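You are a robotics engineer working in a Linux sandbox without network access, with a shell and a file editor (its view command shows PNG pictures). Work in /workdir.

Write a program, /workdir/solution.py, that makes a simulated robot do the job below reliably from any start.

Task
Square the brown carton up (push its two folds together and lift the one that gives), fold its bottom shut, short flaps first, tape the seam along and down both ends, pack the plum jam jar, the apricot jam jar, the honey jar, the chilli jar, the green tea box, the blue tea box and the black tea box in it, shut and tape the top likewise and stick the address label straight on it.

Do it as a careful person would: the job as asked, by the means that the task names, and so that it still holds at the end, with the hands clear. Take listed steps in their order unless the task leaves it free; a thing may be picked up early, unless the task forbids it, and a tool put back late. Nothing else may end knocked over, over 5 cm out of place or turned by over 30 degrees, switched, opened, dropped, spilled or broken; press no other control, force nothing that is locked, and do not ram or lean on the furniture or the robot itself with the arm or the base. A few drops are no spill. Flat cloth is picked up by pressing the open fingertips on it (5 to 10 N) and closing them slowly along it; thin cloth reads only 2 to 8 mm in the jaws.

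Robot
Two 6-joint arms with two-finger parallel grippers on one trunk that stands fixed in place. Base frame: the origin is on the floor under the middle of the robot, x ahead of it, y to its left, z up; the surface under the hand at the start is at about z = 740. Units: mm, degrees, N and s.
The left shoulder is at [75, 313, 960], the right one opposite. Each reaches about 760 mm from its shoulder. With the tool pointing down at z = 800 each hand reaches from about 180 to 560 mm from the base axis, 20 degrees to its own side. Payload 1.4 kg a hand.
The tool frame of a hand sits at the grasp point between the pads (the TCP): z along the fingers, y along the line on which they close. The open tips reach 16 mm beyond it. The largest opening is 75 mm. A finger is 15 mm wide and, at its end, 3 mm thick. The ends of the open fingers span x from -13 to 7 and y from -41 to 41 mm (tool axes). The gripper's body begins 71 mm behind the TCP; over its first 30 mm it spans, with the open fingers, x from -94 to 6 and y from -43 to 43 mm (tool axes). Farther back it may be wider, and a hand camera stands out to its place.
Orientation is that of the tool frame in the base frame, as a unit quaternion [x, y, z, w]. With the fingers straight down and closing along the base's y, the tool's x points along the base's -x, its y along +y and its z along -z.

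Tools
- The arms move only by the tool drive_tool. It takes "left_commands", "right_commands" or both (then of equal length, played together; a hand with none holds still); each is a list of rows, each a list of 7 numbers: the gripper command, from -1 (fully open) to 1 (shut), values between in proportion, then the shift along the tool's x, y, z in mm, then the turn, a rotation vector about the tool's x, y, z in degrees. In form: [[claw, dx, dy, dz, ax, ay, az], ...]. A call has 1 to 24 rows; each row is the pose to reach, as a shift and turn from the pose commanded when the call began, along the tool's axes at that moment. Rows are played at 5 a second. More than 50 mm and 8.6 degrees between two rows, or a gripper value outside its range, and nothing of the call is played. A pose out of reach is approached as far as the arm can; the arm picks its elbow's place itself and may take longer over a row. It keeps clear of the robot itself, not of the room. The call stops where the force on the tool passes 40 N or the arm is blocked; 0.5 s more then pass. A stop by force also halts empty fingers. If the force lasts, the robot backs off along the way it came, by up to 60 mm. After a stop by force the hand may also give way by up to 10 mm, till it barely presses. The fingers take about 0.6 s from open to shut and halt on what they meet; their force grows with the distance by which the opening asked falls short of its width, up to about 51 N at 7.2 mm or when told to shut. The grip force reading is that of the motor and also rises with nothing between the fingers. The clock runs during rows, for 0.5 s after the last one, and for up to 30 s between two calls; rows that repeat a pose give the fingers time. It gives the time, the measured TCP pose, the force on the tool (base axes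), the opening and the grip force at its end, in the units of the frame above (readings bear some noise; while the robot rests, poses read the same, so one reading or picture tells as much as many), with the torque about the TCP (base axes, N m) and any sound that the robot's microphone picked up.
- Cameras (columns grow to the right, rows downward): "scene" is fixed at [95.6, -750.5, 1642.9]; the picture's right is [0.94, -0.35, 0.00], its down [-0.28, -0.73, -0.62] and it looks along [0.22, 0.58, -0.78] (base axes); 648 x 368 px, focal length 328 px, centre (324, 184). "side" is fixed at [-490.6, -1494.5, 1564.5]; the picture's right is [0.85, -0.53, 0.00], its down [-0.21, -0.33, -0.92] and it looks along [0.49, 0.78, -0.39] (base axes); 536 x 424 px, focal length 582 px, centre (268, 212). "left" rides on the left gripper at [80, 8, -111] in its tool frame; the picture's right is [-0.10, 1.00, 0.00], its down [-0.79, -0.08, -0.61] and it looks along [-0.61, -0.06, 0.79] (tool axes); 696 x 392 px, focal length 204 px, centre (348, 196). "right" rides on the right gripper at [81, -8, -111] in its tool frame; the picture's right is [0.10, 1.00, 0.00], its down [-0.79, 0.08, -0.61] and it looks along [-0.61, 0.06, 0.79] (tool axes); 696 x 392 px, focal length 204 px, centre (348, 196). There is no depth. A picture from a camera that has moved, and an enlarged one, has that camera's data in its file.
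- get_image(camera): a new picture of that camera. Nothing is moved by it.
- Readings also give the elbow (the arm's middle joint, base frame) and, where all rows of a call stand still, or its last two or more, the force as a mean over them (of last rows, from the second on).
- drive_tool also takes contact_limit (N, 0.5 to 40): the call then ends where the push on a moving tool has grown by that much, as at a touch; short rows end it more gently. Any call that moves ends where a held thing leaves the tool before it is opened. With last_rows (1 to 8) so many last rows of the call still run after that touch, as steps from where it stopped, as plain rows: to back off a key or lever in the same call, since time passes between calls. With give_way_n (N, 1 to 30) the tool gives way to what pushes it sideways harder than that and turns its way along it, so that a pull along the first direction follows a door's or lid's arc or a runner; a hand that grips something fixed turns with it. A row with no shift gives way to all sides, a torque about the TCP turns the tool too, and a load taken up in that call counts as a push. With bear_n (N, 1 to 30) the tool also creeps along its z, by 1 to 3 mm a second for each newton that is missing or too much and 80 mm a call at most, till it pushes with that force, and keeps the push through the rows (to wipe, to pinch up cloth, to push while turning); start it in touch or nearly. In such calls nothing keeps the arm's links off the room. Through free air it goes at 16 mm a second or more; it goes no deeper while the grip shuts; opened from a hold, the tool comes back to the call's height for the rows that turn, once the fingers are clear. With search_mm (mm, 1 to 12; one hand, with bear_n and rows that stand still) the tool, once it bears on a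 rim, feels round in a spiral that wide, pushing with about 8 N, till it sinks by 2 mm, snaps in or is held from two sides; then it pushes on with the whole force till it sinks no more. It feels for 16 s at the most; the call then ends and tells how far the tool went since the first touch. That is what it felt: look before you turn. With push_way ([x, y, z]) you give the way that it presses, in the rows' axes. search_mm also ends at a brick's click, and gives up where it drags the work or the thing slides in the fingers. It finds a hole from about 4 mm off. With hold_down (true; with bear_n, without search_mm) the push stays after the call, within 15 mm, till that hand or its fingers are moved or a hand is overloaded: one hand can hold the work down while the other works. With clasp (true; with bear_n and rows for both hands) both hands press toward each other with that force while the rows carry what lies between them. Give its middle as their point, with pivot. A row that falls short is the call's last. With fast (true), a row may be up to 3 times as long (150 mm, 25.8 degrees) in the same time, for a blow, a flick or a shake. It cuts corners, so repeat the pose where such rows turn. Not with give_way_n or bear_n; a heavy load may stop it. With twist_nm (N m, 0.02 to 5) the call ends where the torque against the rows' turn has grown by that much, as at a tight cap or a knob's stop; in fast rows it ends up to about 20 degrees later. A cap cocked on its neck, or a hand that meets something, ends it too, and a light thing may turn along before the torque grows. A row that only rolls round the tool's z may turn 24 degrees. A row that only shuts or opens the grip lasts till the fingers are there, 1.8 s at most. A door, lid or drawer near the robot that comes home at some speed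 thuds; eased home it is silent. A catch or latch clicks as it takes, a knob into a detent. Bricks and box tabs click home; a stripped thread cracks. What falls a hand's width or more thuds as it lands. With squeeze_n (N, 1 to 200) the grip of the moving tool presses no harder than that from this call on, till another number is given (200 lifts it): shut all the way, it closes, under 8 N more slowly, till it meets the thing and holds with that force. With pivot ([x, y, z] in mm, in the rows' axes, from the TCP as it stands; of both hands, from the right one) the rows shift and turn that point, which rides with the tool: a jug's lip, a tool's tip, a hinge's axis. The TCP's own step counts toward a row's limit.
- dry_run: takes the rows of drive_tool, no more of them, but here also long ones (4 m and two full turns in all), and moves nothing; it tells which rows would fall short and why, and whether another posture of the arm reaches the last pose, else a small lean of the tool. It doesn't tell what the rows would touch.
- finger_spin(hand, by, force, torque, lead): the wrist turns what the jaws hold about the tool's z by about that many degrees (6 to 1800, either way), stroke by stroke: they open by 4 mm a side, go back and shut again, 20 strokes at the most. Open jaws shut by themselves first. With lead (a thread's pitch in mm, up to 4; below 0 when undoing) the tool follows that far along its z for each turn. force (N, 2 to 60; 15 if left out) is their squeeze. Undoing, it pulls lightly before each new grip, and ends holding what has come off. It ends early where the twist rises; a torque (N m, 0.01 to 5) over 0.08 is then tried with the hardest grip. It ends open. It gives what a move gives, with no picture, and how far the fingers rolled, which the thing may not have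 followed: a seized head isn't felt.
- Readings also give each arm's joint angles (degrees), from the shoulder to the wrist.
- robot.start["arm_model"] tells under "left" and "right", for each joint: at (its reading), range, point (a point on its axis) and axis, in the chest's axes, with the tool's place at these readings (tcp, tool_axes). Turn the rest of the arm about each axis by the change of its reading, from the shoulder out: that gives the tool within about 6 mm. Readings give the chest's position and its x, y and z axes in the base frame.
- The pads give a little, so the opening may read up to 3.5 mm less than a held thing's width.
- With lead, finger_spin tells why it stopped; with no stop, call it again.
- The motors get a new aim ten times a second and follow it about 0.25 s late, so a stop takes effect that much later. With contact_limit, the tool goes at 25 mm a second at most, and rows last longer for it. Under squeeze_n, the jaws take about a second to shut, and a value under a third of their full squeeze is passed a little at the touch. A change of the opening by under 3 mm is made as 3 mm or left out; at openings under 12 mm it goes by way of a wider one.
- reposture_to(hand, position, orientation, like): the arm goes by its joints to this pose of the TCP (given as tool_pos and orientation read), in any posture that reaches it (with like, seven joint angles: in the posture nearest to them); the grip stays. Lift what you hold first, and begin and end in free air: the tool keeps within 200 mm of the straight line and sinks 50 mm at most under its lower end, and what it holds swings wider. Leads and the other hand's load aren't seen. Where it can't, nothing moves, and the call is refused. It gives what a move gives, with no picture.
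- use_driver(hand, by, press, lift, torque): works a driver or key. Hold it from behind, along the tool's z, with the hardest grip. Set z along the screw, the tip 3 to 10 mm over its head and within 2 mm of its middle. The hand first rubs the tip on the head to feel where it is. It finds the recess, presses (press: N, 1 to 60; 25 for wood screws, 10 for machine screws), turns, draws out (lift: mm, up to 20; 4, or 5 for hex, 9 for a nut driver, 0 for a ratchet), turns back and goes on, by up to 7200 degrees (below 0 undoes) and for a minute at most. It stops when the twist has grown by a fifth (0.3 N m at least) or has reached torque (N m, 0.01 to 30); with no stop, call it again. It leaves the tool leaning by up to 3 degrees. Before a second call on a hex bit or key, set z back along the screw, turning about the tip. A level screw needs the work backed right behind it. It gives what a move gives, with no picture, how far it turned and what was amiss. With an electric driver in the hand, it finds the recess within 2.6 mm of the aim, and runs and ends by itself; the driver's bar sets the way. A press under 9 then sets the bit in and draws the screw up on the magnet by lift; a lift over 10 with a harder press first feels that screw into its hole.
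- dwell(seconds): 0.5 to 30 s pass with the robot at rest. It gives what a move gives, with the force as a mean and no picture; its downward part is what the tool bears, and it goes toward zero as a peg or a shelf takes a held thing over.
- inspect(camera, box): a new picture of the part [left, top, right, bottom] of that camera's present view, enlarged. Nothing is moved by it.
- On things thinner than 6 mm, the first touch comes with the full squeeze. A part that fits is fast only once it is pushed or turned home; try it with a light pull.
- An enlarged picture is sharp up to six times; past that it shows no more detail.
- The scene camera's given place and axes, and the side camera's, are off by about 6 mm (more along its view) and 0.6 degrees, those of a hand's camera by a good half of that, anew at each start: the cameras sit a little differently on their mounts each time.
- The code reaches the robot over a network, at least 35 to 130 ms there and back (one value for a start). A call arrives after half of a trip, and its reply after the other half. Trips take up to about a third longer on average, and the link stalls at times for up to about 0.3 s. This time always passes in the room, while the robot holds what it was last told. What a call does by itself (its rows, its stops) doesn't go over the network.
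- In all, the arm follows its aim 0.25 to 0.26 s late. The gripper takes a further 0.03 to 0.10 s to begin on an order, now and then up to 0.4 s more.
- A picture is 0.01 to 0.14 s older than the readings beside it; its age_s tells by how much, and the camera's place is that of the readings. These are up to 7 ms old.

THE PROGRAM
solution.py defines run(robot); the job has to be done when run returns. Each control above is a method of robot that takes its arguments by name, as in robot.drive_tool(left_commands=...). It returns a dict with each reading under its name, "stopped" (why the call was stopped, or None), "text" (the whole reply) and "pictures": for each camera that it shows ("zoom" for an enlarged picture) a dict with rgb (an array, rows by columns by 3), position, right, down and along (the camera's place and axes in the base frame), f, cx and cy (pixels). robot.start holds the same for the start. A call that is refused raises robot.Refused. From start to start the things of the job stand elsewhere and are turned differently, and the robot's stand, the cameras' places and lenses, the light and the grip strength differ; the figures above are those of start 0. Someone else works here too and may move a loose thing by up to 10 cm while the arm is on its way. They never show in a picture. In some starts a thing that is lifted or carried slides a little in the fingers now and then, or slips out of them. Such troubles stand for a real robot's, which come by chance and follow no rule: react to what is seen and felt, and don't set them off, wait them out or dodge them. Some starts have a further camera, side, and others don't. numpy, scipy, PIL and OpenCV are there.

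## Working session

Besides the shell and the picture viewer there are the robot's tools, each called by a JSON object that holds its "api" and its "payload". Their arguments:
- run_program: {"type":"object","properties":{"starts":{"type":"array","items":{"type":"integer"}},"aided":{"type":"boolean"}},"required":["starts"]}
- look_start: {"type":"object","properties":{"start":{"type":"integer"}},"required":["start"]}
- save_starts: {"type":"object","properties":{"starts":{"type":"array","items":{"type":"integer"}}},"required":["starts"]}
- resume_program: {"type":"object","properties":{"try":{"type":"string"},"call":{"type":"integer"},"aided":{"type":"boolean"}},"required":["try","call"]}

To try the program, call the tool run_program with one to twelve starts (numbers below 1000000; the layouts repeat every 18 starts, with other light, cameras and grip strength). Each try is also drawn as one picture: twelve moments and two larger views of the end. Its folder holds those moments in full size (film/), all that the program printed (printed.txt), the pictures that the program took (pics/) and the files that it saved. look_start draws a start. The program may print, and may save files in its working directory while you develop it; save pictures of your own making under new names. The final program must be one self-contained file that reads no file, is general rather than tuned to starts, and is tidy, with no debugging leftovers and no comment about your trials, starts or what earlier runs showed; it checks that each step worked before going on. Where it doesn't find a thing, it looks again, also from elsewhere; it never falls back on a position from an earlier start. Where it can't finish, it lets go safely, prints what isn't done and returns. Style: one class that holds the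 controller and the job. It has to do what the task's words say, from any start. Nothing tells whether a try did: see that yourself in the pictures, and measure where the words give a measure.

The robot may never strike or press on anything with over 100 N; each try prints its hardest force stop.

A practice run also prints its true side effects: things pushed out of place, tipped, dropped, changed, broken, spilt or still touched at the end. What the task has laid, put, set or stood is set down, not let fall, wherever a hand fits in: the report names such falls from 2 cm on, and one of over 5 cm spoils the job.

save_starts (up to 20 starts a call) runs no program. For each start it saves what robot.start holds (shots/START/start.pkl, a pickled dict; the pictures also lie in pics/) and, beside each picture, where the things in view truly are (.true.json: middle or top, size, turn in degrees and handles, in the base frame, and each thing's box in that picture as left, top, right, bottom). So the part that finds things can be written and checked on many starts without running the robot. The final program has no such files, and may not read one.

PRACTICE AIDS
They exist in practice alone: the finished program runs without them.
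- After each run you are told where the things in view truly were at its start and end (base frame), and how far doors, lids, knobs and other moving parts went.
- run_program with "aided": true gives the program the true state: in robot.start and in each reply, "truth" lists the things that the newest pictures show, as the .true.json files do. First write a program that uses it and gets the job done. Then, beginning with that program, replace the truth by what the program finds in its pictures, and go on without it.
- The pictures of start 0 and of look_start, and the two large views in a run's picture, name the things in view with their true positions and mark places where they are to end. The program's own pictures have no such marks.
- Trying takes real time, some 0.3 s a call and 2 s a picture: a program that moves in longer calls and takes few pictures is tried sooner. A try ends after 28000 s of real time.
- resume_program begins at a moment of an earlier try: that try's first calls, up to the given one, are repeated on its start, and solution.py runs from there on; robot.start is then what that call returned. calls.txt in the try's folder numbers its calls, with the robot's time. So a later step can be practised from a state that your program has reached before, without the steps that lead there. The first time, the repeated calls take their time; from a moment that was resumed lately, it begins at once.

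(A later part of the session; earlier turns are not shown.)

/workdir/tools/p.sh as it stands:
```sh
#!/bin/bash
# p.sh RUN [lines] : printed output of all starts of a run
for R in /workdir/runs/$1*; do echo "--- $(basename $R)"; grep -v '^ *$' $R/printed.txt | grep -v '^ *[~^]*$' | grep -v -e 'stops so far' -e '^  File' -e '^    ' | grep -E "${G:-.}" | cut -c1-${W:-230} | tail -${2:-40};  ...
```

```bash
cd /workdir; G='cfg|off|Error|Trying' W=120 tools/p.sh 068
```

```text
--- 068_start43
off [-0.4  1.2  0.2]
cfg 20 12 20 ERR stopped in row 3 (right hand): the arm was blocked; the commanded pose is now the measured one
cfg 20 3 20 OPEN 21 6.8 tilt 0 F [24, 19] [205.   1.] [-195.   21.]
cfg 20 -6 20 OPEN 21 6.9 tilt 0 F [23, 20] [203.   1.] [-199.   22.]
cfg 30 12 20 ERR stopped in row 3 (right hand): the arm was blocked; the commanded pose is now the measured one
cfg 30 3 20 OPEN 18 7.8 tilt 0 F [21, 18] [206.   1.] [-196.   24.]
cfg 30 -6 20 OPEN 18 6.6 tilt 0 F [21, 19] [205.   1.] [-198.   22.]
cfg 40 12 20 ERR stopped in row 3 (right hand): the arm was blocked; the commanded pose is now the measured one
cfg 40 3 20 OPEN 18 6.9 tilt 0 F [19, 19] [202.   2.] [-200.   21.]
cfg 40 -6 20 OPEN 18 6.3 tilt 0 F [19, 17] [204.   2.] [-200.   21.]
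cfg 20 12 10 shut 33 2.8 tilt 0 F [33, 32] [203.   2.] [-191.   12.]
cfg 20 3 10 OPEN 27 3.6 tilt 0 F [29, 26] [203.   1.] [-196.   13.]
cfg 20 -6 10 ERR stopped in row 3 (right hand): the arm was blocked; the commanded pose is now the measured one
cfg 30 12 10 ERR stopped in row 3 (right hand): the arm was blocked; the commanded pose is now the measured one
cfg 30 3 10 OPEN 18 4.0 tilt 0 F [22, 18] [207.   1.] [-197.   12.]
cfg 30 -6 10 ERR stopped in row 3 (right hand): the arm was blocked; the commanded pose is now the measured one
cfg 40 12 10 ERR stopped in row 3 (right hand): the arm was blocked; the commanded pose is now the measured one
cfg 40 3 10 OPEN 18 3.7 tilt 0 F [19, 18] [203.   2.] [-200.   12.]
cfg 40 -6 10 ERR stopped in row 3 (right hand): the arm was blocked (hand on something outside); the commanded pose is n
cfg 30 22 20 shut 33 2.0 tilt 0 F [34, 32] [202.   2.] [-191.   26.]
cfg 40 22 20 shut 33 2.0 tilt 0 F [32, 32] [197.   3.] [-196.   25.]
cfg 30 3 35 OPEN 24 12.5 tilt 0 F [25, 22] [204.   1.] [-190.   38.]
cfg 30 -6 35 OPEN 18 12.6 tilt 0 F [19, 18] [203.   1.] [-196.   38.]
cfg 30 12 35 OPEN 18 11.2 tilt 0 F [17, 16] [204.   1.] [-192.   38.]
cfg 10 3 20 shut 33 2.0 tilt 0 F [2, 1] [66. 54.] [-57.  61.]
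cfg 20 12 20 shut 33 2.0 tilt 0 F [2, 2] [88. 59.] [-68.  68.]
--- 068_start46
off [-7.3  0.   0.4]
cfg 20 12 20 ERR stopped in row 3 (right hand): the arm was blocked (hand on something outside); the commanded pose is n
cfg 20 3 20 ERR stopped in row 3 (right hand): the arm was blocked (hand on something outside); the commanded pose is no
cfg 20 -6 20 ERR stopped in row 4 (right hand): the arm was blocked (hand on something outside); the commanded pose is n
cfg 30 12 20 ERR stopped in row 3 (right hand): the arm was blocked (hand on something outside); the commanded pose is n
cfg 30 3 20 ERR stopped in row 3 (right hand): the arm was blocked (hand on something outside); the commanded pose is no
cfg 30 -6 20 ERR stopped in row 4 (right hand): the arm was blocked (hand on something outside); the commanded pose is n
cfg 40 12 20 ERR stopped in row 3 (right hand): the arm was blocked; the commanded pose is now the measured one
cfg 40 3 20 OPEN 14 5.5 tilt 0 F [14, 13] [201.   4.] [-201.   23.]
cfg 40 -6 20 ERR stopped in row 4 (right hand): the arm was blocked (hand on something outside); the commanded pose is n
cfg 20 12 10 ERR stopped in row 3 (right hand): the arm was blocked (hand on something outside); the commanded pose is n
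cfg 20 3 10 ERR stopped in row 3 (right hand): the arm was blocked (hand on something outside); the commanded pose is no
cfg 20 -6 10 ERR stopped in row 4 (right hand): the arm was blocked (hand on something outside); the commanded pose is n
cfg 30 12 10 ERR stopped in row 3 (right hand): the arm was blocked; the commanded pose is now the measured one
cfg 30 3 10 ERR stopped in row 3 (right hand): the arm was blocked (hand on something outside); the commanded pose is no
cfg 30 -6 10 ERR stopped in row 3 (right hand): the arm was blocked; the commanded pose is now the measured one
cfg 40 12 10 ERR stopped in row 3 (right hand): the arm was blocked (hand on something outside); the commanded pose is n
cfg 40 3 10 ERR stopped in row 3 (right hand): the arm was blocked (hand on something outside); the commanded pose is no
cfg 40 -6 10 ERR stopped in row 3 (right hand): the arm was blocked; the commanded pose is now the measured one
cfg 30 22 20 OPEN 33 4.9 tilt 0 F [30, 31] [186.   3.] [-206.   20.]
cfg 40 22 20 OPEN 21 5.2 tilt 0 F [18, 21] [193.   4.] [-207.   21.]
cfg 30 3 35 OPEN 21 11.0 tilt 0 F [20, 21] [192.   4.] [-205.   36.]
cfg 30 -6 35 OPEN 18 12.0 tilt 0 F [18, 18] [197.   2.] [-203.   38.]
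cfg 30 12 35 ERR stopped in row 4 (right hand): the force on the tool passed its limit at 40 N (the readings are from af
cfg 10 3 20 ERR stopped in row 3 (right hand): the arm was blocked (hand on something outside); the commanded pose is no
cfg 20 12 20 OPEN 14 5.4 tilt 0 F [14, 14] [193.   1.] [-211.   20.]
```

```bash
cd /workdir; ls; wc -l src/*
```

```text
pics
runs
shots
solution.py
src
start0
tools
view
  205 src/a_geometry.py
  168 src/b_image.py
  101 src/b_shapes.py
  140 src/b_work.py
  297 src/c_motion.py
   74 src/d_views.py
   80 src/dev.py
  156 src/e_sight.py
  204 src/f_goods.py
  219 src/g_carton.py
   95 src/h_tape.py
   42 src/i_label.py
   60 src/j_job.py
    7 src/mk.sh
    4 src/z_run.py
 1852 total
```

```bash
cd /workdir; cat src/a_geometry.py src/b_work.py
```

```text
"""Make up a carton, pack seven goods in it, tape it shut and label it.

Units are mm, degrees, N and s. Poses are planned in a frame that the hand
cameras measure; the arms' readings are calibrated against it at the start.
"""
from collections import namedtuple
from contextlib import suppress
from itertools import product
from types import SimpleNamespace

import cv2
import numpy as np
from scipy.optimize import least_squares
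from scipy.spatial.transform import Rotation

# ---------------------------------------------------------------- geometry

X, Y, Z = np.eye(3)
TABLE = 740.0
OPEN, SHUT = 75.0, 0.0

# A place of the tool: position, axes, opening (None keeps it) and the force that it is to exert.
Pose = namedtuple("Pose", "p R grip force", defaults=(None, np.zeros(3)))
# A block: middle, axes and half sizes.
Block = namedtuple("Block", "p R half")


def vec(*values):
    return np.array(values, float)


def sin(angle):
    return np.sin(np.radians(angle))


def cos(angle):
    return np.cos(np.radians(angle))


def length(v):
    return np.linalg.norm(v, axis=-1)


def unit(v):
    return v / np.maximum(length(v), 1e-9)[..., None]


def heading(v):
    return np.degrees(np.arctan2(v[..., 1], v[..., 0]))


def level(angle):
    """The level direction with that heading."""
    return np.stack([cos(angle), sin(angle), np.zeros_like(angle, float)], -1)


def wrap(angle, period=360):
    return (angle + period / 2) % period - period / 2


def rot(axis, angle):
    return Rotation.from_rotvec(unit(axis) * np.radians(angle)[..., None]).as_matrix()


def rotvec(R):
    return Rotation.from_matrix(R).as_rotvec(degrees=True)


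def frame(z, x):
    """Axes with the given z, and x as near as can be to the given one."""
    z = unit(z)
    x = unit(x - z * np.sum(z * x, -1, keepdims=True))
    return np.stack([x, np.cross(z, x), np.broadcast_to(z, x.shape)], -1)


def leaning(toward, angle, x=None):
    """A tool that points down, its wrist leant toward a level direction."""
    return frame(-Z * cos(angle) - toward * sin(angle), toward if x is None else x)


def between(a, b, t):
    turn = Rotation.from_rotvec(rotvec(a.R.T @ b.R) * t, degrees=True).as_matrix()
    return Pose(a.p + (b.p - a.p) * t, a.R @ turn, b.grip, a.force + (b.force - a.force) * t)


def moved(pose, shift, **changes):
    return pose._replace(**{"p": pose.p + shift, "force": np.zeros(3), **changes})


def backed(pose, distance, **changes):
    """The pose drawn back along its fingers."""
    return moved(pose, -pose.R[:, 2] * distance, **changes)


def touching(point, R, grip=SHUT, force=0.0, normal=Z, span=0.0):
    """The pose in which the fingertips bear on the plane through a point and push into it."""
    corners = vec(*product((-6, 7), (-3 - span / 2, 3 + span / 2), (0,))) @ R.T
    return Pose(point - 16 * R[:, 2] - normal * (corners @ normal).min(), R, grip, -normal * force)


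CUBE = vec(*product((-1, 1), repeat=3))


def corners(block, grow=0.0):
    return block.p + (CUBE * (block.half + grow)) @ block.R.T


def cylinder(radius, low, high, sides=16):
    ring = level(np.arange(sides) * 360 / sides) * radius
    return np.vstack([ring + Z * low, ring + Z * high])


def gap(balls, block):
    """Distance of balls (x, y, z, radius) from a block, negative inside."""
    out = abs((balls[..., :3] - block.p) @ block.R) - block.half
    return length(np.maximum(out, 0)) + np.minimum(out.max(-1), 0) - balls[..., 3]


# ---------------------------------------------------------------- the arms

LOW = vec(-148, -88, 22, -88, 2, -118)
HIGH = vec(173, 118, 162, 88, 178, 118)
WRIST_TO_TCP = vec(43.9, 0, 166.3)
STIFFNESS = vec(80, 80, 80, 11, 10.5, 10)       # N m per radian
FRICTION = vec(.34, .88, .82, .75, .8, .7)      # by this a joint trails its command
PLAY = vec(-.13, 0, 0, -.06, -.15, -.22)        # by this a link trails its motor
SAG = vec(0, .45, .6, .5, -.5, 0)               # of the links, per unit of gravity load
DROOP = vec(0, 0, -.3, -.2, .5, 0)              # of the motors, likewise
PLATFORM = Block(vec(0, 0, 420), np.eye(3), vec(150, 420, 420))
MAST = Block(vec(-60, 0, 1200), np.eye(3), vec(60, 60, 600))


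def shoulder(side):
    """side is 1 for the right arm and -1 for the left."""
    return vec(60, -300 * side, 960)


def forward(side, q):
    """Tool position, tool axes and the chain (shoulder, elbow, bend, wrist, wrist centre)."""
    upper, fore, pitch = np.moveaxis(np.cumsum(q[..., 1:4], -1), -1, 0)
    out = level(side * q[..., 0])

    def along(angle):
        return out * sin(angle)[..., None] + Z * cos(angle)[..., None]

    top = shoulder(side) + 20 * out
    elbow = top + 264 * along(upper)
    bend = elbow + 60 * along(fore - 90) + 40 * along(fore)
    wrist = bend + 205 * along(fore)
    centre = wrist + 73.9 * along(pitch)
    angles = np.stack([side * q[..., 0], pitch, side * (q[..., 4] - 90)], -1)
    R = Rotation.from_euler("ZYX", angles, degrees=True).as_matrix() @ rot(Z, side * q[..., 5])
    return centre + R @ WRIST_TO_TCP, R, (top, elbow, bend, wrist, centre)


def inverse(side, p, R):
    centre = p - R @ WRIST_TO_TCP - shoulder(side)
    swing = heading(centre)
    L = rot(Z, -swing) @ R
    pitch = np.degrees(np.arctan2(L[..., 0, 2], L[..., 2, 2])) % 360
    out = length(centre[..., :2]) - 20 - 73.9 * sin(pitch)
    up = centre[..., 2] - 73.9 * cos(pitch)
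    fore = np.hypot(60, 245)
    knee = np.degrees(np.arccos(np.clip((out ** 2 + up ** 2 - 264 ** 2 - fore ** 2) / (528 * fore), -1, 1)))
    q2 = np.degrees(np.arctan2(out, up) - np.arctan2(fore * sin(knee), 264 + fore * cos(knee)))
    q3 = knee + np.degrees(np.arctan2(60, 245))
    q5 = 90 - side * np.degrees(np.arcsin(np.clip(L[..., 1, 2], -1, 1)))
    q6 = side * np.degrees(np.arctan2(L[..., 1, 0], L[..., 1, 1]))
    return np.stack([side * swing, q2, q3, pitch - q2 - q3, q5, q6], -1)


def slack(q):
    """Degrees left to the nearest joint limit."""
    return np.minimum(q - LOW, HIGH - q).min(-1)


def gravity(q):
    """The arm's own weight on each joint, in the units of SAG and DROOP."""
    upper, fore, pitch = np.moveaxis(np.cumsum(q[..., 1:4], -1), -1, 0)
    hand = 1.2 * sin(pitch) * (74 + 60 * sin(q[..., 4]))
    elbow = 1.8 * (245 * sin(fore) - 60 * cos(fore)) + hand
    none = np.zeros_like(hand)
    return np.stack([none, (792 * sin(upper) + elbow) / 1000, elbow / 1000, hand / 200,
                     cos(pitch) * cos(q[..., 4]), none], -1)


def yielding(side, q, force, point):
    """By how much each soft joint gives when the tool exerts a force at a point of its own."""
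    p, R, _ = forward(side, q + np.vstack([np.zeros(6), np.eye(6) * .01]))
    work = (p + R @ point) @ force / 1000
    return np.degrees((work[1:] - work[0]) / np.radians(.01) / STIFFNESS)


def hand_balls(side, width):
    """The hand in its tool frame, as convex groups of balls: two fingers, body, motor, camera."""
    finger = vec(*[(x, r, z, r) for z, r, xs in ((13, 2.5, (-4, 5)), (0, 4, (-12, -4, 3)),
                                                 (-20, 7, (-26, -13, 0)), (-40, 10, (-48, -25, -3)),
                                                 (-58, 13, (-80, -55, -30, -6))) for x in xs])
    finger[:, 1] += width / 2
    body = vec(*[(x, y, -82, 14) for x in (-80, -56, -32, -8) for y in (-29, 0, 29)])
    motor = vec(*[(-44, 0, z, 29) for z in (-114, -140, -166)])
    camera = vec((10, 0, -125, 8), (35, 0, -125, 8), (58, -5 * side, -125, 8), (81, -8 * side, -120, 16))
    return [finger, finger * (1, -1, 1, 1), body, motor, camera]


# ---------------------------------------------------------------- hand poses, in the frame of the thing worked on

DOWN = frame(-Z, -X)


def placed(pose, x, height=0.0):
    R = rot(Z, x[2])
    return Pose(R @ pose.p + (x[0], x[1], TABLE + height), R @ pose.R, pose.grip, R @ pose.force)


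def tip(x, y, z, R, grip=SHUT, force=np.zeros(3)):
    """The pose with the fingertips at a point, none of their corners lower."""
    return touching(vec(x, y, z), R, grip)._replace(force=force)


def brace(y, z, push=0, lean=20, x=-25):
    """The left fingers at the flat carton's left fold."""
    return tip(x, y, z, rot(X, -lean) @ DOWN, force=-push * Y)


def lifter(y, z, force=np.zeros(3), lean=12, x=-35):
    """The right fingers at its right fold."""
    return tip(x, y, z, rot(X, lean) @ rot(Y, -25) @ DOWN, force=force)


def lifting(angle, push):
    y, z = -35 - 170 * cos(angle), 170 * sin(angle) + 1
    return lifter(y, z, push * unit(vec(0, 205 - y, 4 - z)), 12 if angle < 30 else 20)


def overbending(angle):
    return lifter(-155 - 160 * cos(angle), 160 * sin(angle), lean=20, x=-20)


def clasping(side, half, pitch, push=0, lean=42):
    """Shut fingers on a wall at y = half or -half, pointing ahead and down by the pitch."""
    inward = side * Y
    R = frame(inward * sin(lean) + vec(cos(pitch), 0, -sin(pitch)) * cos(lean), vec(-sin(pitch), 0, -cos(pitch)))
    return Pose(-inward * half - 16 * R[:, 2], R, SHUT, inward * push)


# From here on heights count from the hinges of the long flaps.

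def on_short_flap(out, angle, R, push, off, span, reach=60, x=0):
    way, normal = Z * cos(angle) - out * sin(angle), out * cos(angle) + Z * sin(angle)
    point = out * HALF_LONG + (x, 0, -3.5) + way * reach + normal * (1.75 + off)
    return touching(point, R, span, push, normal, span)


def left_flap(angle, push=0, off=0):
    return on_short_flap(Y, angle, leaning(Y, 40), push, off, 70)


def right_flap(angle, push=0, off=0):
    """On the empty carton, with two fingertips far apart so that it keeps square."""
    return on_short_flap(-Y, angle, leaning(-Y, np.interp(angle, (30, 100), (28, 12)), Y), push, off, 70)


def right_top_flap(angle, push=0, off=0):
    return on_short_flap(-Y, angle, leaning(-X, 28), push, off, 0, 62, 16)


def keeping(angle, push=0, off=0):
    """The left hand keeps its short flap down and leaves room for the right hand."""
    return on_short_flap(Y, angle, leaning(Y, 58), push, off, 50, 56)


def wedge(angle, push=0, lift=0, grip=OPEN):
    """The open right hand holds both short flaps, one with each finger."""
    reach, bias = np.interp(angle, (65, 93), (70, 78)), np.interp(angle, (65, 93), (40, 45))
    return tip(16, reach * sin(angle) + bias - HALF_LONG, reach * cos(angle) - 1.7 + lift,
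               leaning(-X, 20), grip, -push * Z)


NEAR, FAR = -1, 1


def pinching(flap, angle, grip=SHUT, push=0, back=0):
    """The left hand has the left end of a long flap between its fingers."""
    T = rot(Y, -flap * angle)
    pose = Pose(flap * HALF_WIDE * X + T @ vec(0, 103, 64), T @ leaning(Y, 73), grip)
    return backed(pose, back, force=-push * Z)


def holding(angle, push=0, lift=0):
    """The right hand keeps the near long flap down."""
    return tip(60 * sin(angle) - HALF_WIDE, -50, 1.7 + 60 * cos(angle) + lift, leaning(-X, 20), OPEN,
               push * (X * cos(angle) - Z * sin(angle)))


def sweeping(flap, angle, push=0, lift=0, off=0):
    """One left finger turns a long flap; once both are shut, each finger holds one of them."""
    lean = np.interp(angle, (54, 75), (48, 36)) if flap == NEAR else 44
    x = flap * (HALF_WIDE - 62 * sin(angle) + (1.7 + off) * cos(angle) - 22.5)
    return tip(x, 90 if flap == NEAR else 60, 1.7 * sin(angle) + 62 * cos(angle) + lift, leaning(Y, lean), 45,
               -push * (Z * sin(angle) + flap * X * cos(angle)))


def anchoring(lift, push=0):
    """The left hand pins the carton down beside the seam."""
    return tip(68, 20, 1.7 + lift, leaning(level(30), 45, Y), force=-push * Z)


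def dragging(grip, back=0):
    """The left hand has the upper edge of the upright far flap."""
    return backed(Pose(vec(HALF_WIDE, 30, 72), leaning(Y, 25), grip), back)


# The hand on the gun's handle, in the gun's frame: to move it about, and to tape with it.
MOVING_GRIP = Pose(vec(44, 0, -7), leaning(-X, 20))
TAPING_GRIP = Pose(vec(46, 0, -7), leaning(-X, 8, X))


def rolling(grip, y, z, rise, force=np.zeros(3)):
    """The hand when the roller's axis is at (y, z) over the seam and the handle rises toward +y."""
    R = frame(-X, -Y * cos(rise) - Z * sin(rise))
    return Pose(vec(0, y, z) + R @ (grip.p - ROLLER), R @ grip.R, SHUT, force)


def on_label(x, z, pitch, grip=SHUT):
    """Fingertips that point along x and down by the pitch, one above the other."""
    R = frame(vec(cos(pitch), 0, -sin(pitch)), Y)
    return Pose(vec(x, 0, z) - 16 * R[:, 2], R, grip)


def dabbing(x, z, push=0):
    return tip(x, 0, z, leaning(X, 30), 44, -push * Z)


def on_good(height, tilt, depth):
    """Fingers that reach a depth below the top of a standing thing, the wrist leant along its x."""
    R = leaning(X, tilt)
    return Pose(Z * (height - depth + 7 * cos(tilt)) - 9 * R[:, 2], R)


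# Where the goods go in the carton, in the order of packing: x, y and the heading of the hand's x.
SLOTS = {"jar": ((48, -58, 0), (-48, -58, 180), (0, 91, 90), (48, 54, 0)),
         "tea": ((46, -2, 0), (-46, -2, 180), (-46, 52, 180))}
```

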